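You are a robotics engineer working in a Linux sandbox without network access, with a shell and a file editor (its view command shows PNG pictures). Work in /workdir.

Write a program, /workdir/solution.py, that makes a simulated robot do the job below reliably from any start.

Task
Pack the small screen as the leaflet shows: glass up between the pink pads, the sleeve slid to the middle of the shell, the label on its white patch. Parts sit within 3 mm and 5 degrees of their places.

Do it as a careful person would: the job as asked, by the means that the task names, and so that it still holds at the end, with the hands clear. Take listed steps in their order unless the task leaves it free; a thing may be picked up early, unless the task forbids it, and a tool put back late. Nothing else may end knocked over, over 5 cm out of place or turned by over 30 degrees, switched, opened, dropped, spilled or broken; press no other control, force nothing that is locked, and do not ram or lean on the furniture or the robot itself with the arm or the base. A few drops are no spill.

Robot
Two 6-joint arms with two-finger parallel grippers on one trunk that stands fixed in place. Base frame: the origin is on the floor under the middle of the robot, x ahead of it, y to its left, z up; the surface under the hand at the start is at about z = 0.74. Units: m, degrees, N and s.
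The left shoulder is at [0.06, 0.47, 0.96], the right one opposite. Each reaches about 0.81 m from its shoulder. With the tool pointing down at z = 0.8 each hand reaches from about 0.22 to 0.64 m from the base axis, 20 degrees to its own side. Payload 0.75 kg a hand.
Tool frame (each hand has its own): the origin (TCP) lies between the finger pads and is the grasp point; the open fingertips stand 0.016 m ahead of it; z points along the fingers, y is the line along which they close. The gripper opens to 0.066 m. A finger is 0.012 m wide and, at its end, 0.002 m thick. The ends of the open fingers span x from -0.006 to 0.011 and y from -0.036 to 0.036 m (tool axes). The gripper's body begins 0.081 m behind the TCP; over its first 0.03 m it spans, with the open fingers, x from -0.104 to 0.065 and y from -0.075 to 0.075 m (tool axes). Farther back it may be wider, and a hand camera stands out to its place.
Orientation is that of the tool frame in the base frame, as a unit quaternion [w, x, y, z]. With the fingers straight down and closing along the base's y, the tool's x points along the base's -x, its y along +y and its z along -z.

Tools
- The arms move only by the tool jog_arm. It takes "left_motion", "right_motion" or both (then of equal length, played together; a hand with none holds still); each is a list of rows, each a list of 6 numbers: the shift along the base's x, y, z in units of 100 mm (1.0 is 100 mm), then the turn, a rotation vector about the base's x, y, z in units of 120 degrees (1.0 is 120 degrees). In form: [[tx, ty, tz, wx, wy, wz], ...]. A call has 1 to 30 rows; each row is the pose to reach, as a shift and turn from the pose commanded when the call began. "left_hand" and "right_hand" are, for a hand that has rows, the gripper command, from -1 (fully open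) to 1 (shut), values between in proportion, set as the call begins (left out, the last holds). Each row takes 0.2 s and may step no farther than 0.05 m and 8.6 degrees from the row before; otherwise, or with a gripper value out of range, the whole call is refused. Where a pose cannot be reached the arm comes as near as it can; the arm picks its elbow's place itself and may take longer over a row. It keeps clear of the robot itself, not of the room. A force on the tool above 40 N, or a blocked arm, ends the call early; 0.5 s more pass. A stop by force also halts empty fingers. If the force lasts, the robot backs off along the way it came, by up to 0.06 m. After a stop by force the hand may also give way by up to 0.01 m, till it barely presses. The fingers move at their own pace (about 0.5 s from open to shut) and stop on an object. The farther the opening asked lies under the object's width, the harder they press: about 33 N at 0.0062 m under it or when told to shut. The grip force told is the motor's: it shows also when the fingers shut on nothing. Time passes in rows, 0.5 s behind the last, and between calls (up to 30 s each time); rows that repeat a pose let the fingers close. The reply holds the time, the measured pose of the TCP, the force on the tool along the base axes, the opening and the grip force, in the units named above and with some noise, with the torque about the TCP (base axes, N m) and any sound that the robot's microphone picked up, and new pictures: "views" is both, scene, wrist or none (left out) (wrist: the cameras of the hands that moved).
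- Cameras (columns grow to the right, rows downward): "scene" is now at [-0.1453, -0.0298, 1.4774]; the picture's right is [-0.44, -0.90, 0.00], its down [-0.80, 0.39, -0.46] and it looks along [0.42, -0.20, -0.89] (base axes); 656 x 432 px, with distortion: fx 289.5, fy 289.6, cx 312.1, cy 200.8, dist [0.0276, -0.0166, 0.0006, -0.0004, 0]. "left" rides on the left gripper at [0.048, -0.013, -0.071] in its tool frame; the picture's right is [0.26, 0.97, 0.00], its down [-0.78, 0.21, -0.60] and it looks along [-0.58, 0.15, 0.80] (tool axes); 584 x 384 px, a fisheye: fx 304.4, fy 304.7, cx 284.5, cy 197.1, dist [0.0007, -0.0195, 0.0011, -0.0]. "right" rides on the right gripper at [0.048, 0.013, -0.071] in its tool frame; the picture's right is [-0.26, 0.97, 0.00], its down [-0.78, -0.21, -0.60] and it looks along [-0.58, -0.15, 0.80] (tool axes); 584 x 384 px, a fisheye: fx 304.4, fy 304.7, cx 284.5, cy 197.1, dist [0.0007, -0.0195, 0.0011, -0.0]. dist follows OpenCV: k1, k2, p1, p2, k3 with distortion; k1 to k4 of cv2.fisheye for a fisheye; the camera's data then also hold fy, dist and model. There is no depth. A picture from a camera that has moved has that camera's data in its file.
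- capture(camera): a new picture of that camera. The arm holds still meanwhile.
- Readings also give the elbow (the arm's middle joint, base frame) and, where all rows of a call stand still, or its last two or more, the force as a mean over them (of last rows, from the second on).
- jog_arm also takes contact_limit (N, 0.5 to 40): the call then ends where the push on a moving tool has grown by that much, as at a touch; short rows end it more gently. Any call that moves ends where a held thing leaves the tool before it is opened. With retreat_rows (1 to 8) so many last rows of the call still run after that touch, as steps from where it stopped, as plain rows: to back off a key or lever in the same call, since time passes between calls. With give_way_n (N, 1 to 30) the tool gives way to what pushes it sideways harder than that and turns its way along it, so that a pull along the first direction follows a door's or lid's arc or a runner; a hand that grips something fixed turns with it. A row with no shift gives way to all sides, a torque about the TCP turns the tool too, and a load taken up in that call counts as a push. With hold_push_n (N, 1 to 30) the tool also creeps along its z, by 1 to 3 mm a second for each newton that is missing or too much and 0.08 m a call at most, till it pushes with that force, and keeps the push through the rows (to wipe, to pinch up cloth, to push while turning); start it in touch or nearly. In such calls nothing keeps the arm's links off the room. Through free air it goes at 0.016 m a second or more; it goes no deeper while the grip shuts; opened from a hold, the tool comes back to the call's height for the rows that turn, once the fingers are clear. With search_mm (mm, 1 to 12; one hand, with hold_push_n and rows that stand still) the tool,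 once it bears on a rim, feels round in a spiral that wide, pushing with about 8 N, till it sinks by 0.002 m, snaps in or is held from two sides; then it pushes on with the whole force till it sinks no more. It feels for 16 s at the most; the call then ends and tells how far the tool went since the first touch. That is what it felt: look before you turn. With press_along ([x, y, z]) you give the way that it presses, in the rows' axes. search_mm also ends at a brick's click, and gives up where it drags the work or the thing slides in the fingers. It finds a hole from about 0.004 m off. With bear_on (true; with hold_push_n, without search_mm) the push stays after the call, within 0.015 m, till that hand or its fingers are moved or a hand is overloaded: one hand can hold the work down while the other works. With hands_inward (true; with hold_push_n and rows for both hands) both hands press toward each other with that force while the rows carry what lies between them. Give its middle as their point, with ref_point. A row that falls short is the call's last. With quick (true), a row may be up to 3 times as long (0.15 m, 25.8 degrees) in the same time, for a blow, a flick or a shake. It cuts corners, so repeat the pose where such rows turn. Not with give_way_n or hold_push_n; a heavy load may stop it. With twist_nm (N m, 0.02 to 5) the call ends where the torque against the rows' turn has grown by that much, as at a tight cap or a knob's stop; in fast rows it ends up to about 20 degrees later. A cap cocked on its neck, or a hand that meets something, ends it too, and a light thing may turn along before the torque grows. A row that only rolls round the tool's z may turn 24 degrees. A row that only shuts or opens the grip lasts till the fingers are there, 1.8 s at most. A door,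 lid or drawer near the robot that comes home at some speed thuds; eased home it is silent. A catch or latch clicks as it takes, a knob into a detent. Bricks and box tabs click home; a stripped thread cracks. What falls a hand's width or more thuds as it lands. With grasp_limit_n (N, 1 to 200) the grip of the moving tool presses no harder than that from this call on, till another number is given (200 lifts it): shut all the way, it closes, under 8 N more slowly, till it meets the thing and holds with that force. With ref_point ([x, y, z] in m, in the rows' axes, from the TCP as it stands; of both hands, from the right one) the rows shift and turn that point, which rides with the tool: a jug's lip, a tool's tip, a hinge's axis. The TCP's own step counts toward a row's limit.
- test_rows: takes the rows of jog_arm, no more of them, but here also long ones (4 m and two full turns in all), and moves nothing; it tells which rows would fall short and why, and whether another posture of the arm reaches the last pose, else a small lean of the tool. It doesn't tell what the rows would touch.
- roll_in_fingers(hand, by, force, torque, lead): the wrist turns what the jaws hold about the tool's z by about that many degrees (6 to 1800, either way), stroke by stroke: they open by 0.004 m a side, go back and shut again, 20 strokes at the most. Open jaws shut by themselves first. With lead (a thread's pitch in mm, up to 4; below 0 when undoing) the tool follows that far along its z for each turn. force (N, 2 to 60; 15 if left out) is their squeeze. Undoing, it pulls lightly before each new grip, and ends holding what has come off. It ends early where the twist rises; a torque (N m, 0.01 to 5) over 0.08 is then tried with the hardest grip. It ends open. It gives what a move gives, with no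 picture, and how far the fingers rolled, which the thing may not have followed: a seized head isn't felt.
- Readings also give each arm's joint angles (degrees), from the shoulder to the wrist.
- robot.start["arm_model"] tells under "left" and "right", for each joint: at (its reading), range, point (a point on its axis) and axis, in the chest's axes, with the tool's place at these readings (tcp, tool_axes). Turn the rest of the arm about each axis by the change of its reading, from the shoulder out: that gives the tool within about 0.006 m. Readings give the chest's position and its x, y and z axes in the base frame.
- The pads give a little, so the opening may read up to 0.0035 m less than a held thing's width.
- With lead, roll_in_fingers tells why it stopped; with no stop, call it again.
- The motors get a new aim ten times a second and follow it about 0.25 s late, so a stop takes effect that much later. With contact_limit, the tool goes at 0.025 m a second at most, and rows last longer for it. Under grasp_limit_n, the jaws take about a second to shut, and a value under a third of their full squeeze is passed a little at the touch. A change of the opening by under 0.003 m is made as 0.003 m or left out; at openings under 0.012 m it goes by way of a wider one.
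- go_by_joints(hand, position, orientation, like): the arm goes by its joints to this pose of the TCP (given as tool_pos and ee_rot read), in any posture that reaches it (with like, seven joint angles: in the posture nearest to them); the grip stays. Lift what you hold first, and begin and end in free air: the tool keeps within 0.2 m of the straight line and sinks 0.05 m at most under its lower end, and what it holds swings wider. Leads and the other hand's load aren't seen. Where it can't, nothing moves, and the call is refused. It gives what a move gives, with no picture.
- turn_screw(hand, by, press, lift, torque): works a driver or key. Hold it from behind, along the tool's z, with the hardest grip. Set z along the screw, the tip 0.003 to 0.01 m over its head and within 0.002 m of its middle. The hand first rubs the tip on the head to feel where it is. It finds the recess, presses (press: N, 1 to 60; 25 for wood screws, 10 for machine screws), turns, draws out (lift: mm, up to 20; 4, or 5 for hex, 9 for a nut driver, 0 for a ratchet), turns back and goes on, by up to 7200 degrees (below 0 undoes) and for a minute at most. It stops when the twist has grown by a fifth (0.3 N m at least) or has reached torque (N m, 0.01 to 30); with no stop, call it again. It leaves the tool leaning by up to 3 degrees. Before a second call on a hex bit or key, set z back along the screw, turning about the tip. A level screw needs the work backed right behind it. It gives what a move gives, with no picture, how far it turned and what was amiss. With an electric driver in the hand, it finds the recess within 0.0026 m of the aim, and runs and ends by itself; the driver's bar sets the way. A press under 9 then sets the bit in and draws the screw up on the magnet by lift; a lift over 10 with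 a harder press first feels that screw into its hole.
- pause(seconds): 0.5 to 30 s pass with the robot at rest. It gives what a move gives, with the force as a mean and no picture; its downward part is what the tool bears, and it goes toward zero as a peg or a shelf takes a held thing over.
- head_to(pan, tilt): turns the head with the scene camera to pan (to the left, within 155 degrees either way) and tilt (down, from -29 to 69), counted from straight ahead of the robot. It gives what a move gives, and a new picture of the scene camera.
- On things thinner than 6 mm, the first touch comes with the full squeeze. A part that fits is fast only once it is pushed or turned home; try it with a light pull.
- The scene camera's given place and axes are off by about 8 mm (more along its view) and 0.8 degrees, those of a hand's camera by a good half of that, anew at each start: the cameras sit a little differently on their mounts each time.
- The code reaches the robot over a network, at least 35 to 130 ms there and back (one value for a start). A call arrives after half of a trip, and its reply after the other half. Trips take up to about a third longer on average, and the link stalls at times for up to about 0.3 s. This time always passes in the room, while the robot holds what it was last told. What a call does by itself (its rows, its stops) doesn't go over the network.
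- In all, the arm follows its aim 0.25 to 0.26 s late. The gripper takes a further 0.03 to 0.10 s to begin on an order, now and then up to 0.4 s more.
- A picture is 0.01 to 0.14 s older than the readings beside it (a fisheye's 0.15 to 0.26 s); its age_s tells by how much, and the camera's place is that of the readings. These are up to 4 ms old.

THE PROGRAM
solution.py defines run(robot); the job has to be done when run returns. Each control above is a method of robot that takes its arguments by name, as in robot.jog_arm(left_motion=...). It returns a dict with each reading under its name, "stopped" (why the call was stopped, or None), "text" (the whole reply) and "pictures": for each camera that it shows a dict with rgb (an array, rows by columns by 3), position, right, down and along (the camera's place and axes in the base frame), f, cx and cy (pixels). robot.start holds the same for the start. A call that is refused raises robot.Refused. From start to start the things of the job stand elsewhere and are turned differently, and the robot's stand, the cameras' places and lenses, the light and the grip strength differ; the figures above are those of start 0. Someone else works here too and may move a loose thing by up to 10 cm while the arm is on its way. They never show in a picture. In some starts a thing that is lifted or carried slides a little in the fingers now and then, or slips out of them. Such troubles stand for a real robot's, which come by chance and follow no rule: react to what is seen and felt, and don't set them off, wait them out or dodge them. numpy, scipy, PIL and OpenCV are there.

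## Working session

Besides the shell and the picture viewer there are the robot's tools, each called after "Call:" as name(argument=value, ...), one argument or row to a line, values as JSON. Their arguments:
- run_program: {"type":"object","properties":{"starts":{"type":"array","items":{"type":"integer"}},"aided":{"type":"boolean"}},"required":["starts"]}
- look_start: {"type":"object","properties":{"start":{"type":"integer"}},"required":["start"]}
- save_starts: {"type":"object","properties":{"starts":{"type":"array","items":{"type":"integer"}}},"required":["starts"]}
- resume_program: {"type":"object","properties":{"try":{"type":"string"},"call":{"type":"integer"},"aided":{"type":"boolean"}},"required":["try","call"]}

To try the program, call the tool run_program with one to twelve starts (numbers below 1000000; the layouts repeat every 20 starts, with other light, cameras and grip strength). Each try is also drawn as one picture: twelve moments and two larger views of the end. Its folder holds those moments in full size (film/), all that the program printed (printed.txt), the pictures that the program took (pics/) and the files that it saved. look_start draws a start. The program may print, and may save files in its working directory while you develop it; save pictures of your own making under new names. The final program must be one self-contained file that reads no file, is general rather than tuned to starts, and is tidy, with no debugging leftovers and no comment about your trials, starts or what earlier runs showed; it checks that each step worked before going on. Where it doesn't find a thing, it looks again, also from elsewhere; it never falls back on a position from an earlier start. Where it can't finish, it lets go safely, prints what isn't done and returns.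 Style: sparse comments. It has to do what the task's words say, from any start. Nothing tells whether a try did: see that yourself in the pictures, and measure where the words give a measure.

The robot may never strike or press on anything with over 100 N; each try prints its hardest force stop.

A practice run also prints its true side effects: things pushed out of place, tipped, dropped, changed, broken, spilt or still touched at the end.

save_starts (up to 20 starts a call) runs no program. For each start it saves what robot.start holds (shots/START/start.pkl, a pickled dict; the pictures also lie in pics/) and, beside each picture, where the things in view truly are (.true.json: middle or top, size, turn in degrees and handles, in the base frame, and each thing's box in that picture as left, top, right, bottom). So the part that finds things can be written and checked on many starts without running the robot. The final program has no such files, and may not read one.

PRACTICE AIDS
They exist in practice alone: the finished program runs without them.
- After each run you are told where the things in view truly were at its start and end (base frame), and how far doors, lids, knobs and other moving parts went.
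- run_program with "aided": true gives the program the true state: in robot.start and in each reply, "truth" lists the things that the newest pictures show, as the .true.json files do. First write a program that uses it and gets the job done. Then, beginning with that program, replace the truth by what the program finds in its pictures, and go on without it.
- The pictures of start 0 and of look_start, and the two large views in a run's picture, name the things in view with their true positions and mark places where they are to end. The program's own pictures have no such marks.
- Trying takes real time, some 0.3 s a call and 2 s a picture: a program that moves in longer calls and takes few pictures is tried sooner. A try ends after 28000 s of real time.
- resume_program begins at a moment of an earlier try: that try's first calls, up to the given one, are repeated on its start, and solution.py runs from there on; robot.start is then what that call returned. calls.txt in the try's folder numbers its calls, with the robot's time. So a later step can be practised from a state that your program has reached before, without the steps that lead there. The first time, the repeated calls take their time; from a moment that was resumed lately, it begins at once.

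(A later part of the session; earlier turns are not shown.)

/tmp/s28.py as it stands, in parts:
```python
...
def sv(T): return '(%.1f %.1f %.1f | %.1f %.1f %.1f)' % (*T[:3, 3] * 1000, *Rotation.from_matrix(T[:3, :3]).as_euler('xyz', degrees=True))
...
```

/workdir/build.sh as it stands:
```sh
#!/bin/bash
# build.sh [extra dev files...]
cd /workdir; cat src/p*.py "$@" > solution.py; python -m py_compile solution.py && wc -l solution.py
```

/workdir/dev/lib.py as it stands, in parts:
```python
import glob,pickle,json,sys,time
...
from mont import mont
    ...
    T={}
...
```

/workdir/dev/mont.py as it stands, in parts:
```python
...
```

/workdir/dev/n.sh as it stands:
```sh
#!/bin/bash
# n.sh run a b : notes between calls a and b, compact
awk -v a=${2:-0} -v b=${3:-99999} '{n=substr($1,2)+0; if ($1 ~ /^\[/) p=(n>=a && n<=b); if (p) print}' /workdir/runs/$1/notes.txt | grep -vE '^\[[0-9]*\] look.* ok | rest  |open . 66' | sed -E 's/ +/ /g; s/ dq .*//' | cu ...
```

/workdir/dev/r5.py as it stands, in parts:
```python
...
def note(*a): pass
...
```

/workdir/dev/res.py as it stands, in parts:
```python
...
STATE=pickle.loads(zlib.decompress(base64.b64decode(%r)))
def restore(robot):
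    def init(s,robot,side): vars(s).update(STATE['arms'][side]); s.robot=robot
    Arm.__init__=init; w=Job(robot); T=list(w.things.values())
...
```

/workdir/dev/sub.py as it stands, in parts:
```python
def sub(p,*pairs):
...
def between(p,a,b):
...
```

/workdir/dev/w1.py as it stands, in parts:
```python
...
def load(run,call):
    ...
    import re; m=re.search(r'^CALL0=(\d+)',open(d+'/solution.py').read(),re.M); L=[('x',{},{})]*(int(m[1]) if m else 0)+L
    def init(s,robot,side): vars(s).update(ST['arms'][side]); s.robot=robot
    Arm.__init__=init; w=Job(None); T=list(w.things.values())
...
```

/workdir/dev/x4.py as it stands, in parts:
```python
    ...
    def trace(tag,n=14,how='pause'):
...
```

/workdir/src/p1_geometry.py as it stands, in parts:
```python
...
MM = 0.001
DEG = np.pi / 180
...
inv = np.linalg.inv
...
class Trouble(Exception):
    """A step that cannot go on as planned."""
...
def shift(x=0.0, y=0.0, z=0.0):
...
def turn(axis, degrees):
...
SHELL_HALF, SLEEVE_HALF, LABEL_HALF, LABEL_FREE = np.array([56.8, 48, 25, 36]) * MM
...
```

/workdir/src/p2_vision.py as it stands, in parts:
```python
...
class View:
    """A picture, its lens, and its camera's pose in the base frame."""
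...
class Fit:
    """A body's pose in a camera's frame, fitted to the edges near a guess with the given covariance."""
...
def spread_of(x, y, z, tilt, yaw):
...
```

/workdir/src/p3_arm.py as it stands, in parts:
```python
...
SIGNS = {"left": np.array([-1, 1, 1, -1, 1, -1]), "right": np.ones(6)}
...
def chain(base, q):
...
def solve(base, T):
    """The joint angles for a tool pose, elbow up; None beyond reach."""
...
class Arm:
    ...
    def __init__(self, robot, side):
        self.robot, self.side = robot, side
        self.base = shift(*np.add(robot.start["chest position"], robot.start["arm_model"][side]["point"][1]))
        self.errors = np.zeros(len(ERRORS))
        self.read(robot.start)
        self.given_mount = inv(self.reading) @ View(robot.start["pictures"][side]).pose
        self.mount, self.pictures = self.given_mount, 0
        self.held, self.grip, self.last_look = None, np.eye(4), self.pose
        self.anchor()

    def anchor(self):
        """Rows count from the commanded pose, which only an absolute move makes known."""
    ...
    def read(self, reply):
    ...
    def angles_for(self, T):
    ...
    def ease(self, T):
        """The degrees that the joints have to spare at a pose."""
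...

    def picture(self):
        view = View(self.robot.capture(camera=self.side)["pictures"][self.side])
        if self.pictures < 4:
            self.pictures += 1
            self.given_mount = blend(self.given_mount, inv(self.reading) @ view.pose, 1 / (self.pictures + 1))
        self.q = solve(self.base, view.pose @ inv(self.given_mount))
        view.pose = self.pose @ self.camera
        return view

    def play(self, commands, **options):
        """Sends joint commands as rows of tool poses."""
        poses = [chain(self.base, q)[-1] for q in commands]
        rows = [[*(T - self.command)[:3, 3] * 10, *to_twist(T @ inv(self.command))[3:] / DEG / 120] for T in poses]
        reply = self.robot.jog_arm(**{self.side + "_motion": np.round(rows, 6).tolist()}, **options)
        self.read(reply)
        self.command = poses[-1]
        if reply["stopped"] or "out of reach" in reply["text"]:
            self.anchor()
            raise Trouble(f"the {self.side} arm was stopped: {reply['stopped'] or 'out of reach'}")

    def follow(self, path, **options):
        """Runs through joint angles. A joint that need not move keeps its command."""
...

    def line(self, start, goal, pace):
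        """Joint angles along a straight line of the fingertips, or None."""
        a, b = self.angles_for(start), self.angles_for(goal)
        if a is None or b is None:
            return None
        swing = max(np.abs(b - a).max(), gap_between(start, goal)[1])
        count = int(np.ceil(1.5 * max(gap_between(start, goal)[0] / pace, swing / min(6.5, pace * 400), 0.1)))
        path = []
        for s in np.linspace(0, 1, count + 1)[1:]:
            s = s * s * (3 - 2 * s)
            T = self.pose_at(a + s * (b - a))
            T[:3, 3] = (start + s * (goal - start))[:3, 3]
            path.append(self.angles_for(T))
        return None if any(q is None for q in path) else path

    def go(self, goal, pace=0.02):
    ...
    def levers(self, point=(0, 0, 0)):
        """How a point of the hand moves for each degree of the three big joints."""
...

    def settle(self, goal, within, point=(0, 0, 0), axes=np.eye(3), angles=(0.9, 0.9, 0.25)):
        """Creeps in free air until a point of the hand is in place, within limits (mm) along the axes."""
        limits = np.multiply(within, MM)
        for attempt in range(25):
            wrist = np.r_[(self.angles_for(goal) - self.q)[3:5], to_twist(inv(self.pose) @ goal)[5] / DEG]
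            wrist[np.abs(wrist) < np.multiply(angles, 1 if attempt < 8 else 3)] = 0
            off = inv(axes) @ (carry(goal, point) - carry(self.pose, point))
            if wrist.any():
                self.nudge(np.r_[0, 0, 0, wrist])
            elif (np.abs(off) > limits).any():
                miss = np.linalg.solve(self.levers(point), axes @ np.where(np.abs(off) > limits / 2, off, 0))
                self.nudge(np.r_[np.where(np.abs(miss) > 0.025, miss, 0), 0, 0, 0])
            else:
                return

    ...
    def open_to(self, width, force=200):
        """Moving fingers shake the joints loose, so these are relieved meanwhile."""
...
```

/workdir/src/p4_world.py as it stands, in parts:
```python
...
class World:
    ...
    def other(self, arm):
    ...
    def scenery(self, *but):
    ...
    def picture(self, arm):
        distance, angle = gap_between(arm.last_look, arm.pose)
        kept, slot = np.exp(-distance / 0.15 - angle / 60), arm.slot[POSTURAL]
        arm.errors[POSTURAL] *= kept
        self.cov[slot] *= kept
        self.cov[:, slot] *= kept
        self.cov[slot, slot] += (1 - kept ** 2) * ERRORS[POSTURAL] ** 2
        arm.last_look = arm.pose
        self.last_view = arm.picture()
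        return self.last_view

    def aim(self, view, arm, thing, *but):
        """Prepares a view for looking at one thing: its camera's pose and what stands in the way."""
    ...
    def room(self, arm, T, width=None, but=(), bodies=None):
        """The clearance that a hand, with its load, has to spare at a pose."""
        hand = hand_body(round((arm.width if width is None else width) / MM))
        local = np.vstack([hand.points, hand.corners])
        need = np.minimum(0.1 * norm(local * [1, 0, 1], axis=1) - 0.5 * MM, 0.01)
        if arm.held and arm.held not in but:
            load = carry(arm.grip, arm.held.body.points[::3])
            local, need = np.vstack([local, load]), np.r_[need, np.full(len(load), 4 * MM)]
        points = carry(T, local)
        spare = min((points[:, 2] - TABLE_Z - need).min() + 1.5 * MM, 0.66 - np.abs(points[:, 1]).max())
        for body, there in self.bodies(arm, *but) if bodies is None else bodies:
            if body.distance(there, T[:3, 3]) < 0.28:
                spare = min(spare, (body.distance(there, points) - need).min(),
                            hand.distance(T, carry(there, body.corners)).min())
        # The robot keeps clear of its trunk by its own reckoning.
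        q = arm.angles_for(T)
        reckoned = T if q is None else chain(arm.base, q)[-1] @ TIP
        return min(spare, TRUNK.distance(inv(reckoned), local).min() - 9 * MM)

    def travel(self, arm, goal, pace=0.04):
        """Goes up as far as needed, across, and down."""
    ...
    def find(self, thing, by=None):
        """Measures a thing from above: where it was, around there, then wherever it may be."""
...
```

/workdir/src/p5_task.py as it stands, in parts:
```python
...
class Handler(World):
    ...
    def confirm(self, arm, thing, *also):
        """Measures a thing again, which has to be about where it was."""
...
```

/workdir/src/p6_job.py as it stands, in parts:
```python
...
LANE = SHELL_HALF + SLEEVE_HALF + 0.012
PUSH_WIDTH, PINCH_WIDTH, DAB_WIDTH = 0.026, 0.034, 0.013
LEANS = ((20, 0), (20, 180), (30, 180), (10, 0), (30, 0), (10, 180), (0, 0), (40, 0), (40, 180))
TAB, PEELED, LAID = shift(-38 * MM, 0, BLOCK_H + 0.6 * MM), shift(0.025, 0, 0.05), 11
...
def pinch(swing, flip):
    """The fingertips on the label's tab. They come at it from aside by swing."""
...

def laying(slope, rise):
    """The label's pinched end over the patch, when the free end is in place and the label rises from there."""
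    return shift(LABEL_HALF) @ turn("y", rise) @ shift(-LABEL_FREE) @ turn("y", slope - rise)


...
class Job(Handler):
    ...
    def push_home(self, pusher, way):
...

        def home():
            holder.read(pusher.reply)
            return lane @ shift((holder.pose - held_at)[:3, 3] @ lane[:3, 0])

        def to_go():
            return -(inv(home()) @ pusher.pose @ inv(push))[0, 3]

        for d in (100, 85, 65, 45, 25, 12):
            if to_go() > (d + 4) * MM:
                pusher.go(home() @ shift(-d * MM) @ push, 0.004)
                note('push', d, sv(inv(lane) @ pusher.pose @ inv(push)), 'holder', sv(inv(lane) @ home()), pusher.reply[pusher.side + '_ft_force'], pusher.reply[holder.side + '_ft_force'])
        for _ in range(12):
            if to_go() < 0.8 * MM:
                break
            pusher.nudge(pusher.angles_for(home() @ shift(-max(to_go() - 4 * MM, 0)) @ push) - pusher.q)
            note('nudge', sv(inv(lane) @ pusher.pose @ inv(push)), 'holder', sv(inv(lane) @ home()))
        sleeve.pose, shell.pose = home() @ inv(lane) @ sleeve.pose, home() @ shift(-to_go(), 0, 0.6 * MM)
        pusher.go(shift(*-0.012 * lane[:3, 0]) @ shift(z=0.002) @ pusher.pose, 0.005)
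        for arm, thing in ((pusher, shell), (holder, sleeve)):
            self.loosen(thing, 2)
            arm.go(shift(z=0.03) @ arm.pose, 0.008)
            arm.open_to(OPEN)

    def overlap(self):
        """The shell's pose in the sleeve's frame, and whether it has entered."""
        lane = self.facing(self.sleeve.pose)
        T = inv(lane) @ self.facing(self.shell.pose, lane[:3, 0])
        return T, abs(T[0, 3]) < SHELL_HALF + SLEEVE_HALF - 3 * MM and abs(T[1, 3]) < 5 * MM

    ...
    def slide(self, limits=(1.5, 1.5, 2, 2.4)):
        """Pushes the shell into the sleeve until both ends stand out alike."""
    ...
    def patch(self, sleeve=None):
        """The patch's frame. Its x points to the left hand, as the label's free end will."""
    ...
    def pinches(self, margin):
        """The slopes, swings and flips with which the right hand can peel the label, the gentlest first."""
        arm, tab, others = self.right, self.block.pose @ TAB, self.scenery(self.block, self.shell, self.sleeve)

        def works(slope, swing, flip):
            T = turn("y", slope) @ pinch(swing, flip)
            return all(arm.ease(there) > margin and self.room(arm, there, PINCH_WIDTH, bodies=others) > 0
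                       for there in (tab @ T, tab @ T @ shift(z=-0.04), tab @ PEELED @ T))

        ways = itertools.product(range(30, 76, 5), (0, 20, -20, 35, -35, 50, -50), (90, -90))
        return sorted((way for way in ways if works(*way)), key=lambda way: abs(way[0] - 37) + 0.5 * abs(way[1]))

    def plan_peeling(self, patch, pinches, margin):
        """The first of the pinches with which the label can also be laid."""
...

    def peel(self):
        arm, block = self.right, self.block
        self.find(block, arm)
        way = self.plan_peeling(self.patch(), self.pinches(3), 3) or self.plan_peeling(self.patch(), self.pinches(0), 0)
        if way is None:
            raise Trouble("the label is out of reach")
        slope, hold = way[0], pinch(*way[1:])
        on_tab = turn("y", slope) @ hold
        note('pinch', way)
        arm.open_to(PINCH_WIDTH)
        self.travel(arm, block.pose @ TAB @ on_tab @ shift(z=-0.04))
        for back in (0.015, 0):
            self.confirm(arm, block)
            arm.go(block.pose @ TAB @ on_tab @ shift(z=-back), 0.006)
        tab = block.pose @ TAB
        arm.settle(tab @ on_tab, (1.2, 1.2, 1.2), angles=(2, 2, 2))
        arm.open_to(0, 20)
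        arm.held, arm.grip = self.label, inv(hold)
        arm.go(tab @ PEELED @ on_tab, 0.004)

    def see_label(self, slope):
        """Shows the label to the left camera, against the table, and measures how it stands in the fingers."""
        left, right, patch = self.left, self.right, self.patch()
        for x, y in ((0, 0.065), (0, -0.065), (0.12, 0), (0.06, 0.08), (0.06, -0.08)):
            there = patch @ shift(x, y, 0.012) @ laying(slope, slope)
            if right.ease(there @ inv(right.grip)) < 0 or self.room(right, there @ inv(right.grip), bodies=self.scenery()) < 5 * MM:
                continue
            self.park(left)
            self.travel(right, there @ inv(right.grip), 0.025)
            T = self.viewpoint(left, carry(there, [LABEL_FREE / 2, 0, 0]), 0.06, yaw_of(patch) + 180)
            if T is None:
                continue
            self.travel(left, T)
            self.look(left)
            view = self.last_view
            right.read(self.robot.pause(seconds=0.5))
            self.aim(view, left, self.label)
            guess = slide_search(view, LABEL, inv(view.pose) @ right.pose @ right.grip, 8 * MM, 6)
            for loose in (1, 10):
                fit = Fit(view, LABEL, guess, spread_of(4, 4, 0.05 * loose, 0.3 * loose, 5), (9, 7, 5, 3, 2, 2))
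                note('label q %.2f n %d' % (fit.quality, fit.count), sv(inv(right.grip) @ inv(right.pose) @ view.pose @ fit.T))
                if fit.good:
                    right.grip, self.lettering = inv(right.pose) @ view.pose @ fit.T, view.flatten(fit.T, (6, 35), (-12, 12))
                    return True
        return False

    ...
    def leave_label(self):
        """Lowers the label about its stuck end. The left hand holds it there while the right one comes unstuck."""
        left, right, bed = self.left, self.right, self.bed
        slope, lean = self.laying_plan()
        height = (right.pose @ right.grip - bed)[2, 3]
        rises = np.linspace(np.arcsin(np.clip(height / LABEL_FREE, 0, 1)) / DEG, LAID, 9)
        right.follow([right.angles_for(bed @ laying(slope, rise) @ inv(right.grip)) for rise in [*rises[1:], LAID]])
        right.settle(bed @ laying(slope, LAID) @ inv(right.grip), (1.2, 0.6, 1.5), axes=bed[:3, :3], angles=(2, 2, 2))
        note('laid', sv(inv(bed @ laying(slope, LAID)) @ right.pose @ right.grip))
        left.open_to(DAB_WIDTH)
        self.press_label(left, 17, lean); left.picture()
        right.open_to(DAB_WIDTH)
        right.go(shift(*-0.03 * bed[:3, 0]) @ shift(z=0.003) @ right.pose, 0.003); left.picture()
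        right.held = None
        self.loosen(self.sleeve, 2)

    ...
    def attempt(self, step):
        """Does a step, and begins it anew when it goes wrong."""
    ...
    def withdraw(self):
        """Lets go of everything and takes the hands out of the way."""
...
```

```bash
cd /workdir/dev; cat > l6.py <<'E'
from w1 import *
import sys
for run in sys.argv[1:]:
  S=pickle.load(open('/workdir/runs/'+run+'/snaps.pkl','rb'))
  w,L=load(run,max(S))
  for side in('left','right'):
    arm=getattr(w,side); B=[]
    for l in L:
        if 'left_width' in l[2]:
            q=np.delete(l[2][side+"_joint angles"],2)*SIGNS[side]; B.append(np.array(l[2][side+'_tool_pos'])-chain(arm.base,q)[-1][:3,3])
    B=np.array(B)*1000; print(run,side,'pos - FK',np.round(B.mean(0),2),np.round(B.std(0),2), np.round(arm.base[:3,3],4), L[0][2]['chest position'])
E
python l6.py 041_start26 041_start20 041_start24 041_start31
```

```text
041_start26 left pos - FK [ 0.05  0.03 -0.13] [0.26 0.24 0.31] [0.06 0.47 0.96] [0.0, -0.0001, 0.9601]
041_start26 right pos - FK [ 0.06  0.14 -0.2 ] [0.2  0.22 0.25] [ 0.06 -0.47  0.96] [0.0, -0.0001, 0.9601]
041_start20 left pos - FK [-0.04 -0.15  0.14] [0.26 0.24 0.27] [0.06 0.47 0.96] [0.0001, 0.0001, 0.9598]
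041_start20 right pos - FK [-0.01 -0.09  0.14] [0.23 0.23 0.23] [ 0.06 -0.47  0.96] [0.0001, 0.0001, 0.9598]
041_start24 left pos - FK [ 0.11 -0.02 -0.05] [0.25 0.22 0.27] [0.06 0.47 0.96] [0.0, 0.0, 0.96]
041_start24 right pos - FK [ 0.02  0.01 -0.08] [0.27 0.22 0.29] [ 0.06 -0.47  0.96] [0.0, 0.0, 0.96]
041_start31 left pos - FK [-0.02 -0.07 -0.14] [0.28 0.24 0.31] [0.06 0.47 0.96] [0.0001, 0.0, 0.9601]
041_start31 right pos - FK [-0.03 -0.08 -0.19] [0.18 0.23 0.2 ] [ 0.06 -0.47  0.96] [0.0001, 0.0, 0.9601]
```

```bash
cd /workdir; cp -r src /workdir/dev/src_041; cat > /tmp/e1.py <<'E'
exec(open('/workdir/dev/sub.py').read())
sub('p3_arm.py',
('''        self.given_mount = inv(self.reading) @ View(robot.start["pictures"][side]).pose
        self.mount, self.pictures = self.given_mount, 0
        self.held, self.grip, self.last_look = None, np.eye(4), self.pose
''','''        self.mount = self.given_mount = inv(self.reading) @ View(robot.start["pictures"][side]).pose
        self.held, self.grip, self.last_look = None, np.eye(4), self.pose
        self.trunk_gap = 11 * MM
'''),
(between('p3_arm.py','    def picture(self):','    def play'),'''    def picture(self):
        self.read(self.robot.pause(seconds=0.5))
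        view = View(self.robot.capture(camera=self.side)["pictures"][self.side])
        view.pose = self.pose @ self.camera
        return view

'''),
('''            self.anchor()
            raise Trouble(f"the {self.side} arm was stopped''','''            self.trunk_gap += 4 * MM * ("body" in reply["text"])
            self.anchor()
            raise Trouble(f"the {self.side} arm was stopped'''),
('''    def settle(self''','''    def shove(self, way):
        """Adds a small shift to the command, which the hand follows once friction gives."""
        self.play([solve(self.base, self.command) + np.r_[np.linalg.solve(self.levers(), way), 0, 0, 0]] * 2)

    def settle(self'''))
sub('p4_world.py',
('''        self.last_view = arm.picture()
''','''        self.last_view = arm.picture()
        self.other(arm).read(arm.reply)
'''),
('local).min() - 9 * MM)','local).min() - arm.trunk_gap)'))
sub('p5_task.py',
('PUSH_WIDTH, PINCH_WIDTH, DAB_WIDTH = 0.026, 0.034, 0.013','PUSH_WIDTH, PINCH_WIDTH, DAB_WIDTH = 0.026, 0.044, 0.013'),
('''def laying(slope, rise):''','''def scoop(slope, bend, width=PINCH_WIDTH, below=0.0):
    """The open fingers at the block, the lower one under the end of the tab, which is bent up so many degrees."""
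    depth = min(13 * MM, (PINCH_WIDTH * np.cos(slope * DEG) - 2.5 * MM) / np.sin(slope * DEG))
    end = TAB @ shift(2 * MM) @ turn("y", bend) @ shift(-16 * MM)
    return end @ turn("y", slope - bend) @ shift(depth, 0, width / 2 - below)


def laying(slope, rise):'''))
sub('p6_job.py',
('''            right.read(self.robot.pause(seconds=0.5))
''',''),
(between('p6_job.py','        arm, tab, others = self.right','        ways = itertools'),'''        arm, block, others = self.right, self.block.pose, self.scenery(self.block, self.shell, self.sleeve)

        def works(slope, swing, flip):
            hold, under = pinch(swing, flip), block @ scoop(slope, 0, below=4 * MM)
            stages = [(under @ hold, PINCH_WIDTH), (under @ hold @ shift(z=-0.04), PINCH_WIDTH)]
            stages += [(block @ TAB @ T @ turn("y", slope) @ hold, DAB_WIDTH) for T in (np.eye(4), PEELED)]
            return all(arm.ease(T) > margin and self.room(arm, T, width, bodies=others) > 0 for T, width in stages)

'''),
(between('p6_job.py','    def peel(self):','    def see_label'),'''    def peel(self):
        """The tab would jam on a steep closing finger, so the lower finger first lifts it."""
        arm, block = self.right, self.block
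        self.find(block, arm)
        way = self.plan_peeling(self.patch(), self.pinches(3), 3) or self.plan_peeling(self.patch(), self.pinches(0), 0)
        if way is None:
            raise Trouble("the label is out of reach")
        slope, hold = way[0], pinch(*way[1:])
        under, on_tab = scoop(slope, 0, below=4 * MM) @ hold, turn("y", slope) @ hold
        note('pinch', way)
        arm.open_to(PINCH_WIDTH)
        self.travel(arm, block.pose @ under @ shift(z=-0.04))
        for back in (0.015, 0):
            self.confirm(arm, block)
            arm.go(block.pose @ under @ shift(z=-back), 0.006)
        arm.settle(block.pose @ under, (1.2, 1.2, 1.2), angles=(2, 2, 2)); arm.picture()
        arm.trace([block.pose @ scoop(slope, bend) @ hold for bend in np.linspace(-5, slope - 30, 7)]); arm.picture()
        for width, goal in ((0.028, scoop(slope, slope - 30, 0.028) @ hold), (0.014, TAB @ on_tab)):
            arm.open_to(width); arm.picture()
            arm.go(block.pose @ goal, 0.004)
        arm.settle(block.pose @ goal, (1.2, 1.2, 1.2), angles=(2, 2, 2)); arm.picture()
        arm.open_to(0, 20); arm.picture()
        arm.held, arm.grip = self.label, inv(hold)
        arm.go(block.pose @ TAB @ PEELED @ on_tab, 0.004); arm.picture()

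'''),
('''        rises = np.linspace(np.arcsin(np.clip(height / LABEL_FREE, 0, 1)) / DEG, LAID, 9)
        right.follow([right.angles_for(bed @ laying(slope, rise) @ inv(right.grip)) for rise in [*rises[1:], LAID]])
''','''        rises = np.linspace(np.arcsin(np.clip(height / LABEL_FREE, 0, 1)) / DEG, LAID, 9)
        right.trace([bed @ laying(slope, rise) @ inv(right.grip) for rise in rises[1:]])
'''),
(between('p6_job.py','        for d in (100, 85','        pusher.go(shift(*-0.012'),'''        for d in (100, 85, 65, 45, 25, 12, 5):
            if to_go() > (d + 3) * MM:
                pusher.go(home() @ shift(-d * MM) @ push, 0.004)
                note('push', d, sv(inv(lane) @ pusher.pose @ inv(push)), 'holder', sv(inv(lane) @ home()), pusher.reply[pusher.side + '_ft_force'], pusher.reply[holder.side + '_ft_force'])
        end, short = 0, abs(T[0, 3])
        for _ in range(6):
            short = min(short, to_go() - end)
            sleeve.pose, shell.pose = home(), home() @ shift(-short, 0, 0.6 * MM)
            seens = [self.shortfall(arm) for arm in (holder, pusher)]
            seen = next((s for s in seens if s is not None), None)
            note('short', '%.1f to go %.1f' % (short * 1000, to_go() * 1000), seens)
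            if seen is not None:
                end, short = to_go() - seen, seen
            if to_go() < end + 0.8 * MM:
                break
            for _ in range(10):
                if to_go() > end + 0.5 * MM:
                    pusher.shove(lane[:3, 0] * min(0.8 * (to_go() - end), 3 * MM))
                    note('shove', sv(inv(lane) @ pusher.pose @ inv(push)), 'holder', sv(inv(lane) @ home()))
'''),
('''    def overlap(self):''','''    def shortfall(self, arm):
        """How far the shell has yet to go along the sleeve's x, if a hand's camera shows both."""
        shell, sleeve, view = self.shell, self.sleeve, self.picture(arm)
        self.aim(view, arm, sleeve)
        outer = Fit(view, sleeve.body, inv(view.pose) @ sleeve.pose, spread_of(2, 2, 2, 0.5, 1), (9, 7, 5, 3, 2, 2))
        self.aim(view, arm, shell)
        inner = Fit(view, shell.body, outer.T @ inv(sleeve.pose) @ shell.pose, spread_of(3, 0.5, 0.2, 0.1, 0.5))
        note('shortfall', arm.side, 'q %.2f n %d, q %.2f n %d' % (outer.quality, outer.count, inner.quality, inner.count), sv(inv(sleeve.pose) @ view.pose @ outer.T), sv(inv(outer.T) @ inner.T))
        return -(inv(outer.T) @ inner.T)[0, 3] if outer.good and inner.good else None

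    def overlap(self):'''))
sub('p3_arm.py',
('''    def line(self, start''','''    def trace(self, poses):
        path = [self.angles_for(T) for T in poses]
        if any(q is None for q in path):
            raise Trouble(f"the {self.side} arm cannot reach")
        self.follow(path + path[-1:])

    def line(self, start'''))
E
python /tmp/e1.py; grep -n "body" runs/041_start20/calls.txt | head -3; python - <<'E'
import pickle
L=pickle.load(open('/workdir/runs/041_start20/log.pkl','rb'))
for l in L:
    if l[2] and 'text' in l[2] and ('reach' in l[2]['text'] or l[2].get('stopped')): print(l[0], l[2]['stopped'], l[2]['text'][:500]); break
E
cat dev/r5.py; ls dev/y*.py; cat dev/y3.py
```

```text
jog_arm stopped in row 17 (left hand): the held thing left the tool; the commanded pose is now the measured one t: 172.8
left_tool_pos: [0.2815, 0.001, 0.7847]
left_ee_rot: [0.026, 0.474, 0.879, -0.038]
left_ft_force: [1.4, -1.8, -0.7]
left_torque: [0.06, 0.01, 0.04]
left_width: 0.0191
left_grip_force: 0.1
left_joint angles: [64.1, 42.4, 0.0, 79.3, 2.2, 53.4, 6.1]
left_elbow: [0.168, 0.248, 1.1409]
right_tool_pos: [0.3355, -0.4717, 0.9906]
right_ee_rot: [0.008, 0.008, 1.0, 0.012]
right_ft_force: [0.9, 0.2, -0.3]
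right_torque: [0.0, -0.01, -0.01]
right_width: 0.0659
right_grip_force: 0.0
right_joint angles
from fake import *
import fake
fake.World=Job
def note(*a): pass
for st in map(int,sys.argv[1:]) if sys.argv[1:] else range(20):
    w=fake_world(st); w.find=lambda *a:None
    M=[]
    def mv(t,g): t.pose=g; M.append('(%.2f %.2f %d/%d)'%(*g[:2,3],yaw_of(g),yaw_of(g)-w.bearing(*g[:2,3])))
    w.move=mv
    t=time.time()
    try:
        w.arrange_for_loading(); l=[l for l in (5,10,20) if w.can_load_at(w.spot,l)][0]
        for p in w.parts: p.pose=None
        side=w.arrange_for_finishing()
    except Trouble as e: print(st,e,M,'%.1fs'%(time.time()-t)); continue
    g=w.spot; lane=g@shift(side*LANE)
    way=w.plan_peeling(w.patch(lane),w.pinches(3),3)
    print(st,*M,side,l,way,w.plan_laying(w.patch(lane),pinch(*way[1:])),'%.1fs'%(time.time()-t))
dev/y1.py
dev/y2.py
dev/y3.py
dev/y4.py
WAY=(65,20,-90); WDS=()
def run(robot):
    w=restore(robot); arm,block=w.right,w.block
    w.find(block,arm); print(w.pinches(3)[:8])
    slope,swing,flip=WAY; hold=pinch(swing,flip); on_tab=turn("y",slope)@hold
    arm.open_to(PINCH_WIDTH)
    w.travel(arm, block.pose @ TAB @ on_tab @ shift(z=-0.04))
    for back in (0.015, 0):
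        w.confirm(arm, block)
        arm.go(block.pose @ TAB @ on_tab @ shift(z=-back), 0.006)
    tab = block.pose @ TAB
    arm.settle(tab @ on_tab, (1.2, 1.2, 1.2), angles=(2, 2, 2)); arm.picture()
    for wd in WDS:
        arm.open_to(wd); arm.picture()
    arm.open_to(0,20); arm.picture()
    arm.held, arm.grip = w.label, inv(hold)
    arm.go(tab @ PEELED @ on_tab, 0.004); arm.picture()
    w.sleeve.pose=flat(0.38,-0.1,-64)@shift(y=-0.0); P=w.sleeve.pose; w.shell.pose=None
    w.see_label(40); arm.picture()Traceback (most recent call last):
  File "/tmp/e1.py", line 32, in <module>
    sub('p5_task.py',
    ~~~^^^^^^^^^^^^^^
    ('PUSH_WIDTH, PINCH_WIDTH, DAB_WIDTH = 0.026, 0.034, 0.013','PUSH_WIDTH, PINCH_WIDTH, DAB_WIDTH = 0.026, 0.044, 0.013'),
    ^^^^^^^^^^^^^^^^^^^^^^^^^^^^^^^^^^^^^^^^^^^^^^^^^^^^^^^^^^^^^^^^^^^^^^^^^^^^^^^^^^^^^^^^^^^^^^^^^^^^^^^^^^^^^^^^^^^^^^^^
    ...<6 lines>...
    
    
    def laying(slope, rise):'''))
    ^^^^^^^^^^^^^^^^^^^^^^^^^^^^^
  File "<string>", line 4, in sub
AssertionError: ('/workdir/src/p5_task.py', 'PUSH_WIDTH, PINCH_WIDTH, DAB_WIDTH = 0.026, 0.034, 0.013')
```

```bash
cd /workdir; cp dev/src_041/* src/; sed -i "s/sub('p5_task.py'/sub('p6_job.py'/" /tmp/e1.py; python /tmp/e1.py; ./build.sh; python - <<'E'
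import pickle
L=pickle.load(open('/workdir/runs/041_start20/log.pkl','rb'))
for l in L:
    if l[2] and 'text' in l[2] and ('reach' in l[2]['text']): print(l[0], l[2]['stopped'], '|', l[2]['text'][:400]); break
E
cat dev/fake.py | head -40; cd dev; time python r5.py
```

```text
1747 solution.py
jog_arm None | t: 523.1
left_tool_pos: [0.3321, 0.4659, 0.987]
left_ee_rot: [0.0, -0.028, 0.999, -0.026]
left_ft_force: [-2.2, -0.9, -0.3]
left_torque: [-0.01, -0.01, 0.06]
left_width: 0.066
left_grip_force: 0.1
left_joint angles: [-1.3, -14.5, 0.0, 119.7, 3.1, 74.9, 1.1]
left_elbow: [0.043, 0.4703, 1.265]
right_tool_pos: [0.2678, -0.4335, 0.8333]
right_ee_rot: [0.015, 0.515, 0.802, 0.304]
right_ft_force: [2.1, 
from lib import *
class FakeRobot:
    def __init__(s,st): s.start=pickle.load(open(f'/workdir/shots/{st}/start.pkl','rb'))
    def go_by_joints(s,**k): return s.start
def all_truth(st):
    import re
    T={}
    for t in truth(st): T.setdefault(t['name'],[]).append(t)
    return T
def fake_world(st):
    w=World(FakeRobot(st)); T=all_truth(st); th=w.things
    def P(t,z=TABLE_Z,dy=0): return flat(t['centre'][0],t['centre'][1],t['yaw']+dy,z)
    th['shell'].pose=P(T['moulded screen shell'][0]); th['sleeve'].pose=P(T['card sleeve'][0]); th['block'].pose=P(T['label block'][0],dy=90)
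    s=T['small phone screen'][0]; th['screen'].pose=P(s,0.754); th['rest'].pose=P(s)
    th['first pad'].pose=th['screen'].pose@shift(y=-0.095); th['second pad'].pose=th['screen'].pose@shift(y=0.095)
    if 'sleeve leaflet' in T: w.fixed.append((LEAFLET,P(T['sleeve leaflet'][0],dy=90)@shift(-0.0965)))
    for a in w.arms: a.q=a.angles_for(w.parking(a))
    return w
0 (0.30 0.01 -62/0) 1 5 (65, -20, 90) (40, (30, 0)) 0.5s
1 (0.26 -0.03 -88/-20) 1 5 (50, -35, 90) (45, (30, 180)) 1.0s
2 (0.30 0.01 -62/0) 1 5 (35, -20, 90) (40, (30, 0)) 0.7s
3 (0.30 0.01 -62/0) 1 5 (35, 20, 90) (40, (30, 0)) 0.5s
4 (0.30 0.03 -61/0) 1 5 (60, 0, -90) (40, (30, 0)) 0.5s
5 (0.30 0.01 -62/0) 1 5 (35, 20, -90) (40, (30, 0)) 0.7s
6 (0.30 -0.07 -66/0) 1 5 (65, 20, -90) (55, (40, 0)) 0.5s
7 (0.28 0.03 -73/-10) 1 5 (35, -20, 90) (40, (20, 180)) 0.7s
8 (0.28 0.01 -74/-10) 1 5 (45, 0, -90) (40, (20, 180)) 0.8s
9 (0.30 0.01 -72/-10) 1 5 (50, 0, 90) (50, (30, 180)) 1.1s
10 (0.32 -0.03 -62/0) 1 5 (35, 0, 90) (40, (30, 0)) 0.5s
11 (0.26 -0.11 -80/-10) (0.34 -0.23 -68/0) -1 10 (50, 20, 90) (40, (30, 0)) 6.5s
12 (0.30 -0.03 -64/0) 1 5 (35, 0, 90) (40, (30, 0)) 0.4s
13 (0.30 -0.03 -64/0) 1 5 (40, 0, -90) (40, (30, 0)) 0.6s
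14 (0.40 0.01 -73/-19) 1 5 (45, 0, 90) (55, (40, 0)) 0.8s
15 (0.30 -0.07 -66/0) 1 5 (40, 20, 90) (40, (40, 0)) 0.6s
16 (0.26 0.01 -86/-20) 1 5 (40, 0, 90) (40, (20, 180)) 0.7s
17 (0.30 0.01 -62/0) 1 5 (45, 20, 90) (40, (30, 0)) 0.6s
18 (0.30 0.01 -62/0) 1 5 (40, -20, -90) (40, (30, 0)) 0.7s
19 (0.26 0.01 -86/-20) 1 5 (40, -20, 90) (40, (20, 180)) 0.7s
real	0m20.059s
user	0m20.065s
sys	0m0.160s
```

```bash
cd /workdir; python - <<'E'
import pickle
L=pickle.load(open('/workdir/runs/041_start20/log.pkl','rb'))
for l in L:
    if l[2] and 'text' in l[2] and ('reach' in l[2]['text']): print(l[2]['text'][-420:]); break
for r in ('24','31','20'): print(r, sorted(pickle.load(open('/workdir/runs/041_start%s/snaps.pkl'%r,'rb')))[-28:])
E
grep -n "pinch" runs/041_start2[04]/notes.txt | head -4
```

```text
2.3, -7.6, 0.0, 161.4, 66.9, 37.9, -15.7]
right_elbow: [0.0779, -0.477, 1.2649]
right hand out of reach, approached as far as the arm can: row 1 (row 1: the arm would meet the robot's body; short by 0.005 m and 1.0 degrees)
right joints allow a turn about the tool's z of: [10.0, -140.0]
chest position: [0.0001, 0.0001, 0.9598]
chest axes: [[1.0, 0.0, 0.0], [0.0, 1.0, 0.0], [0.0, 0.0, 1.0]]
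head pan, tilt: [0.0, 52.1]
24 [985, 988, 990, 996, 997, 1001, 1006, 1010, 1017, 1023, 1029, 1035, 1040, 1042, 1045, 1049, 1051, 1053, 1057, 1059, 1062, 1065, 1067, 1069, 1072, 1074, 1079, 1080]
31 [274, 279, 281, 289, 297, 302, 304, 309, 336, 338, 340, 342, 344, 346, 348, 350, 352, 354, 356, 358, 360, 362, 364, 366, 368, 370, 372, 374]
20 [298, 305, 309, 312, 319, 323, 326, 333, 337, 340, 347, 351, 355, 362, 366, 369, 376, 380, 383, 390, 394, 398, 405, 409, 413, 420, 424, 427]
runs/041_start20/notes.txt:300:[295] pinch (60, -20, 90)
runs/041_start20/notes.txt:314:[309] pinch (60, -20, 90)
runs/041_start20/notes.txt:328:[323] pinch (60, -20, 90)
runs/041_start20/notes.txt:342:[337] pinch (60, -20, 90)
```

```bash
cd /workdir; dev/n.sh 041_start24 230 250 | head -20; python - <<'E'
import pickle
for r in ('24','20'): print(r, [k for k in sorted(pickle.load(open('/workdir/runs/041_start%s/snaps.pkl'%r,'rb'))) if 200<k<300])
E
cat >> dev/hook.py <<'E'
E
sed -i 's/for d in STATE/for d in STATE/' dev/res.py; python - <<'E'
s=open('/workdir/dev/res.py').read()
s=s.replace("def init(s,robot,side): vars(s).update(STATE['arms'][side]); s.robot=robot","def init(s,robot,side): s.trunk_gap=0.011; vars(s).update(STATE['arms'][side]); s.robot=robot")
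open('/workdir/dev/res.py','w').write(s)
s=open('/workdir/dev/w1.py').read()
s=s.replace("def init(s,robot,side): vars(s)","def init(s,robot,side): s.trunk_gap=0.011; vars(s)")
open('/workdir/dev/w1.py','w').write(s)
E
cat > dev/y5.py <<'E'
def run(robot):
    w=restore(robot)
    for s in (w.slide,w.bring_label,w.leave_label,w.smooth,lambda: w.slide((2.2,2.2,2.5)),w.inspect): w.attempt(s)
    w.withdraw()
E
cd dev; python res.py 041_start24 203 y5.py
```

```text
[235] r shell q 0.94 n 50 d 214 chi 1.6 inn (-0.7 -0.6 1.3 | 0.0 0.2 -0.1) (352.8 -61.0 740.6 | 0.0 -0.0 -61.1)
[235] r sleeve q 1.00 n 140 d 216 chi 2.7 inn (-0.3 -0.3 -0.6 | -0.3 -0.9 -0.4) (353.0 -61.5 740.0 | -0.0 -0.0 -61.1)
[237] r sleeve q 1.00 n 156 d 197 chi 2.0 inn (0.1 -0.0 -0.5 | -0.3 -0.6 -0.2) (353.0 -61.4 740.0 | -0.0 -0.0 -61.2)
[237] r shell q 0.94 n 50 d 195 chi 0.7 inn (-0.2 -0.0 0.9 | 0.3 0.3 0.1) (352.7 -60.9 740.8 | 0.0 -0.0 -61.1)
[237] offset (-0.6 0.2 0.8 | 0.0 -0.0 0.1)
[241] l shell q 0.94 n 52 d 208 chi 1.0 inn (-0.2 -0.3 1.0 | -0.4 0.1 -0.2) (352.7 -60.8 740.9 | -0.0 -0.0 -61.2)
[241] l sleeve q 1.00 n 143 d 210 chi 2.7 inn (0.0 -0.0 -0.5 | -0.5 -0.6 -0.2) (352.8 -61.3 740.0 | -0.0 -0.0 -61.2)
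[245] r block q 1.00 n 228 d 216 chi 0.7 inn (-0.4 -0.0 0.3 | 0.3 0.1 -0.0) (331.8 -381.8 740.0 | 0.0 0.0 -10.4)
[245] pinch (65, 0, -90)
[246] open r 34.0 -> 33.9 f 0.1 moved [-1.15 0.78 -0.12]
[249] r block q 0.94 n 186 d 193 chi 0.5 inn (-0.4 0.3 0.5 | 0.1 0.1 0.0) (331.6 -381.7 740.0 | 0.0 0.0 -10.4)
24 [203, 206, 211, 235, 237, 241, 245, 249, 251, 263, 267, 274, 280, 286, 292, 297, 299]
20 [201, 203, 214, 221, 225, 229, 231, 240, 249, 253, 257, 262, 285, 287, 291, 295, 298]
1851 solution.py
```

Call:
resume_program(
  try="041_start24",
  call=203,
)

```text
start 24: the program ran to its end; ended at 706 s after 228 calls; force stops 0; side effects: none; picture: runs/042_start24/film.png
truly, at the start (base frame, m): moulded screen shell middle [0.437, -0.071, 0.747], turned -48.0 degrees; foam pad middle [0.436, 0.07, 0.756], turned 12.0 degrees; small phone screen middle [0.416, 0.163, 0.756], turned 12.0 degrees; foam pad middle [0.395, 0.255, 0.756], turned 12.0 degrees; card sleeve middle [0.284, -0.12, 0.749], turned -118.0 degrees; sleeve label middle [0.31, -0.373, 0.785], turned -10.0 degrees; label block middle [0.337, -0.377, 0.762], turned -100.0 degrees; ribbed pad rest middle [0.416, 0.163, 0.747], turned -78.0 degrees; sleeve leaflet middle [0.672, -0.158, 0.873], turned -77.0 degrees
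truly, at the end (base frame, m): moulded screen shell middle [0.356, -0.059, 0.748], turned 119.0 degrees; foam pad middle [0.355, -0.059, 0.752], turned -61.0 degrees; card sleeve middle [0.356, -0.058, 0.749], turned 119.0 degrees; sleeve label middle [0.357, -0.059, 0.757], turned 120.0 degrees; label block middle [0.337, -0.377, 0.762], turned -100.0 degrees; ribbed pad rest middle [0.416, 0.163, 0.747], turned -78.0 degrees
label (-1.5 -0.5 0.0 | 0.0 0.0 0.0)
```

```bash
cd /workdir; dev/n.sh 042_start24 203 340 | grep -vE 'sink' | cut -c1-150; cd dev; python show.py 042_start24 225-245 s=1 c=3
```

```text
[207] r shell q 0.95 n 75 d 218 chi 2.5 inn (-0.6 -0.6 0.6 | 1.7 -0.1 0.1) (296.0 40.2 740.1 | -0.0 0.0 -61.0)
[207] r sleeve q 0.91 n 175 d 218 chi 0.2 inn (0.1 -0.0 -0.2 | -0.2 0.1 -0.1) (353.6 -62.1 740.0 | -0.0 0.0 -60.9)
[211] l shell q 0.89 n 93 d 209 chi 2.5 inn (0.1 -0.3 0.5 | -0.5 -0.3 -0.3) (296.0 40.2 740.1 | -0.0 0.0 -61.0)
[211] line (-117.5 -0.6 0.1 | -0.0 0.0 -0.1) 12.670189973198804 0.7681390637088296
[211] offset (-117.5 -0.6 0.1 | -0.0 0.0 -0.1)
[211] lane (-117.5 -0.6 0.1 | -0.0 0.0 -0.1) (34.0 -0.0 19.8 | 180.0 -40.0 180.0) (-62.3 0.0 4.2 | 180.0 10.0 180.0)
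[215] r shell q 0.93 n 43 d 241 chi 1.3 inn (-0.9 0.1 4.1 | 0.6 4.9 -0.0) (296.0 40.2 740.1 | -0.0 0.0 -61.0)
[215] r sleeve q 0.88 n 182 d 177 chi 6.8 inn (-0.6 0.3 0.8 | -0.3 -0.3 0.2) (353.6 -61.9 740.0 | -0.0 0.0 -60.9)
[216] open r 26.0 -> 26.1 f 0.1 moved [ 0.39 0.07 -0.12]
[218] press (-0.0 1.5 -1.3 | -0.1 -0.0 -0.0) [-2.4, -2.1, 4.8]
[221] l sleeve q 0.99 n 156 d 274 chi 1.7 inn (0.6 0.3 -0.9 | 0.1 -0.2 -0.1) (353.5 -61.5 740.0 | -0.0 -0.0 -60.9)
[221] l shell q 0.88 n 83 d 177 chi 5.1 inn (-1.5 -0.1 0.7 | -0.5 -0.2 0.1) (296.0 40.2 740.1 | -0.0 0.0 -61.0)
[222] open l 26.0 -> 26.1 f 0.0 moved [ 0.3 -0.73 0.41]
[223] settle l 0 off (-1.7 -0.8 -0.9 | 0.2 -0.5 -0.1)
[227] lane (-117.4 -0.8 0.1 | 0.0 0.0 -0.1)
[228] push 100 (-100.3 -0.5 0.6 | 0.2 0.1 -0.4) holder (0.2 0.0 0.0 | -0.0 0.0 -0.0) [-1.9, 2.8, 1.2] [-1.9, -2.0, 5.5]
[229] push 85 (-85.1 -0.4 0.6 | 0.2 0.1 -0.1) holder (0.2 0.0 0.0 | -0.0 0.0 -0.0) [-1.4, 3.6, 1.3] [-1.6, -1.1, 5.7]
[230] push 65 (-66.0 -1.4 1.4 | -0.1 0.2 -0.2) holder (0.1 0.0 0.0 | -0.0 0.0 -0.0) [-2.4, 3.1, 1.5] [-1.2, -1.7, 5.3]
[231] push 45 (-45.9 -0.2 0.9 | -0.1 0.2 -0.1) holder (0.0 0.0 0.0 | -0.0 0.0 -0.0) [-2.3, 3.3, 1.6] [-1.0, -1.5, 6.5]
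[232] push 25 (-25.2 0.0 1.2 | 0.0 0.2 -0.0) holder (0.0 0.0 -0.0 | -0.0 0.0 -0.0) [-2.9, 4.6, 1.2] [-0.8, -1.6, 5.4]
[233] push 12 (-13.3 -0.0 0.9 | 0.1 0.3 -0.1) holder (0.0 -0.0 -0.0 | -0.0 0.0 -0.0) [-2.9, 3.9, 0.7] [-1.6, -2.4, 5.8]
[234] push 5 (-5.8 -0.2 1.1 | -0.2 0.3 0.2) holder (-0.0 0.0 0.0 | -0.0 0.0 -0.0) [-3.0, 4.5, 1.5] [-0.1, -0.6, 5.8]
[236] shortfall right q 1.00 n 110, q 0.00 n 0 (-0.9 1.3 -0.1 | -0.1 0.2 0.2) (-5.8 -0.0 0.6 | -0.0 0.0 -0.0)
[238] shortfall left q 1.00 n 72, q 0.00 n 0 (0.2 0.3 -0.5 | -0.2 -0.2 -0.1) (-5.8 -0.0 0.6 | -0.0 0.0 -0.0)
[238] short 5.8 to go 5.7 [None, None]
[239] shove (-2.8 0.1 1.7 | -0.2 0.0 0.2) holder (-0.1 -0.0 0.0 | -0.0 0.0 -0.0)
[240] shove (-1.0 -0.2 1.2 | -0.1 -0.2 0.1) holder (-0.1 -0.0 0.0 | -0.0 0.0 -0.0)
[241] shove (-0.3 -0.2 1.6 | -0.1 -0.3 0.1) holder (-0.2 0.0 -0.0 | -0.0 0.0 -0.0)
[243] shortfall right q 0.98 n 110, q 0.00 n 0 (-0.8 1.2 -0.1 | -0.2 0.2 0.2) (-0.2 0.0 0.6 | 0.0 0.0 -0.0)
[245] shortfall left q 1.00 n 69, q 0.00 n 0 (0.0 0.2 -0.3 | -0.2 0.0 0.0) (-0.2 0.0 0.6 | 0.0 0.0 0.0)
[245] short 0.2 to go -0.3 [None, None]
[255] r shell q 0.96 n 51 d 215 chi 1.9 inn (0.0 0.4 1.4 | 0.1 0.1 0.4) (354.1 -61.5 740.6 | -0.0 -0.0 -60.6)
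[255] r sleeve q 0.86 n 128 d 216 chi 1.0 inn (-0.9 1.0 -0.7 | -0.0 0.0 0.1) (353.9 -60.7 740.0 | -0.0 -0.0 -60.7)
[258] r sleeve q 0.88 n 141 d 198 chi 1.2 inn (0.2 -0.0 -0.5 | -0.2 0.2 0.1) (353.9 -60.8 740.0 | -0.0 0.0 -60.7)
[258] r shell q 0.96 n 50 d 196 chi 1.8 inn (1.0 -0.6 1.2 | 0.3 0.1 0.4) (354.2 -61.6 740.9 | -0.0 -0.0 -60.5)
[258] offset (1.0 -0.3 0.9 | 0.0 -0.0 0.2)
[263] l shell q 1.00 n 51 d 209 chi 0.7 inn (-0.4 -0.0 0.5 | -0.5 0.1 -0.3) (354.1 -61.5 741.0 | -0.0 -0.0 -60.6)
[263] l sleeve q 0.88 n 132 d 210 chi 1.7 inn (0.2 -0.2 -0.5 | -0.5 -0.4 -0.2) (353.9 -60.5 740.0 | -0.0 -0.0 -60.7)
[268] r block q 1.00 n 228 d 216 chi 0.7 inn (-0.2 -0.1 0.5 | 0.2 0.1 0.0) (332.1 -381.9 740.0 | 0.0 0.0 -10.4)
[268] pinch (65, 0, -90)
[269] open r 44.0 -> 44.1 f 0.0 moved [-0.22 0.32 -0.99]
[273] r block q 0.92 n 192 d 186 chi 1.2 inn (0.3 -0.2 0.8 | -0.0 0.1 -0.0) (332.0 -382.0 740.0 | 0.0 0.0 -10.4)
[276] r block q 0.92 n 172 d 162 chi 0.9 inn (0.1 -0.2 -0.2 | 0.1 0.2 0.0) (332.1 -382.0 740.0 | 0.0 0.0 -10.4)
[279] settle r 2 off (0.3 -0.1 -0.1 | -0.1 0.3 0.2)
[285] open r 28.0 -> 28.1 f 0.4 moved [0.08 0.75 0.65]
[289] open r 14.0 -> 14.0 f 0.1 moved [ 0.71 -0.99 0.09]
[293] settle r 1 off (0.6 -0.3 0.1 | 0.1 0.4 0.4)
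[297] open r 0.0 -> 0.0 f 17.5 moved [1.03 1.08 1.45]
[303] lay 40 (30, 0)
[308] r sleeve q 1.00 n 93 d 135 chi 2.6 inn (1.1 0.8 -0.5 | -0.1 -0.1 0.2) (354.1 -60.6 740.0 | -0.0 0.0 -60.7)
[314] l shell q 0.90 n 49 d 208 chi 5.5 inn (0.0 -0.6 0.1 | -0.1 -1.1 -0.2) (354.1 -61.4 741.2 | -0.0 -0.1 -60.6)
[314] l sleeve q 1.00 n 102 d 209 chi 3.8 inn (0.7 0.0 -0.1 | -0.1 -0.2 -0.2) (353.9 -60.4 740.0 | -0.0 0.0 -60.7)
[314] label q 1.00 n 170 (0.8 3.7 0.0 | -0.1 -0.2 0.6)
[318] r sleeve q 1.00 n 86 d 134 chi 2.4 inn (0.7 0.4 0.9 | -0.4 -0.3 0.2) (354.0 -60.4 740.0 | -0.0 0.0 -60.7)
[318] sight right q 1.00 n 86 (0.4 0.2 0.5 | -0.2 -0.2 0.1)
[320] l sleeve q 0.98 n 116 d 162 chi 2.6 inn (1.1 0.1 -0.6 | -0.1 0.2 -0.1) (354.1 -60.6 740.0 | -0.0 0.0 -60.7)
[320] sight left q 0.98 n 116 (0.3 0.0 -0.3 | -0.0 0.1 -0.0)
[320] read 0.90 (-0.5 -1.0 0.0 | -0.0 0.0 -0.0)
[329] settle r 8 off (-0.0 -0.7 0.1 | -0.6 0.3 -0.7)
[329] end (25.2 -0.1 5.1 | -1.0 40.6 -0.4)
[333] sight left q 0.98 n 118 (0.0 -0.0 -0.1 | -0.0 0.2 0.0)
[333] read 0.94 (-0.5 0.0 -0.0 | 0.0 0.0 -0.0)
[340] settle r 7 off (-0.7 -0.2 0.0 | -0.6 0.1 -0.5)
[340] end (24.9 0.7 2.3 | -0.6 40.6 -0.1)
[236, 238, 243, 245]
```

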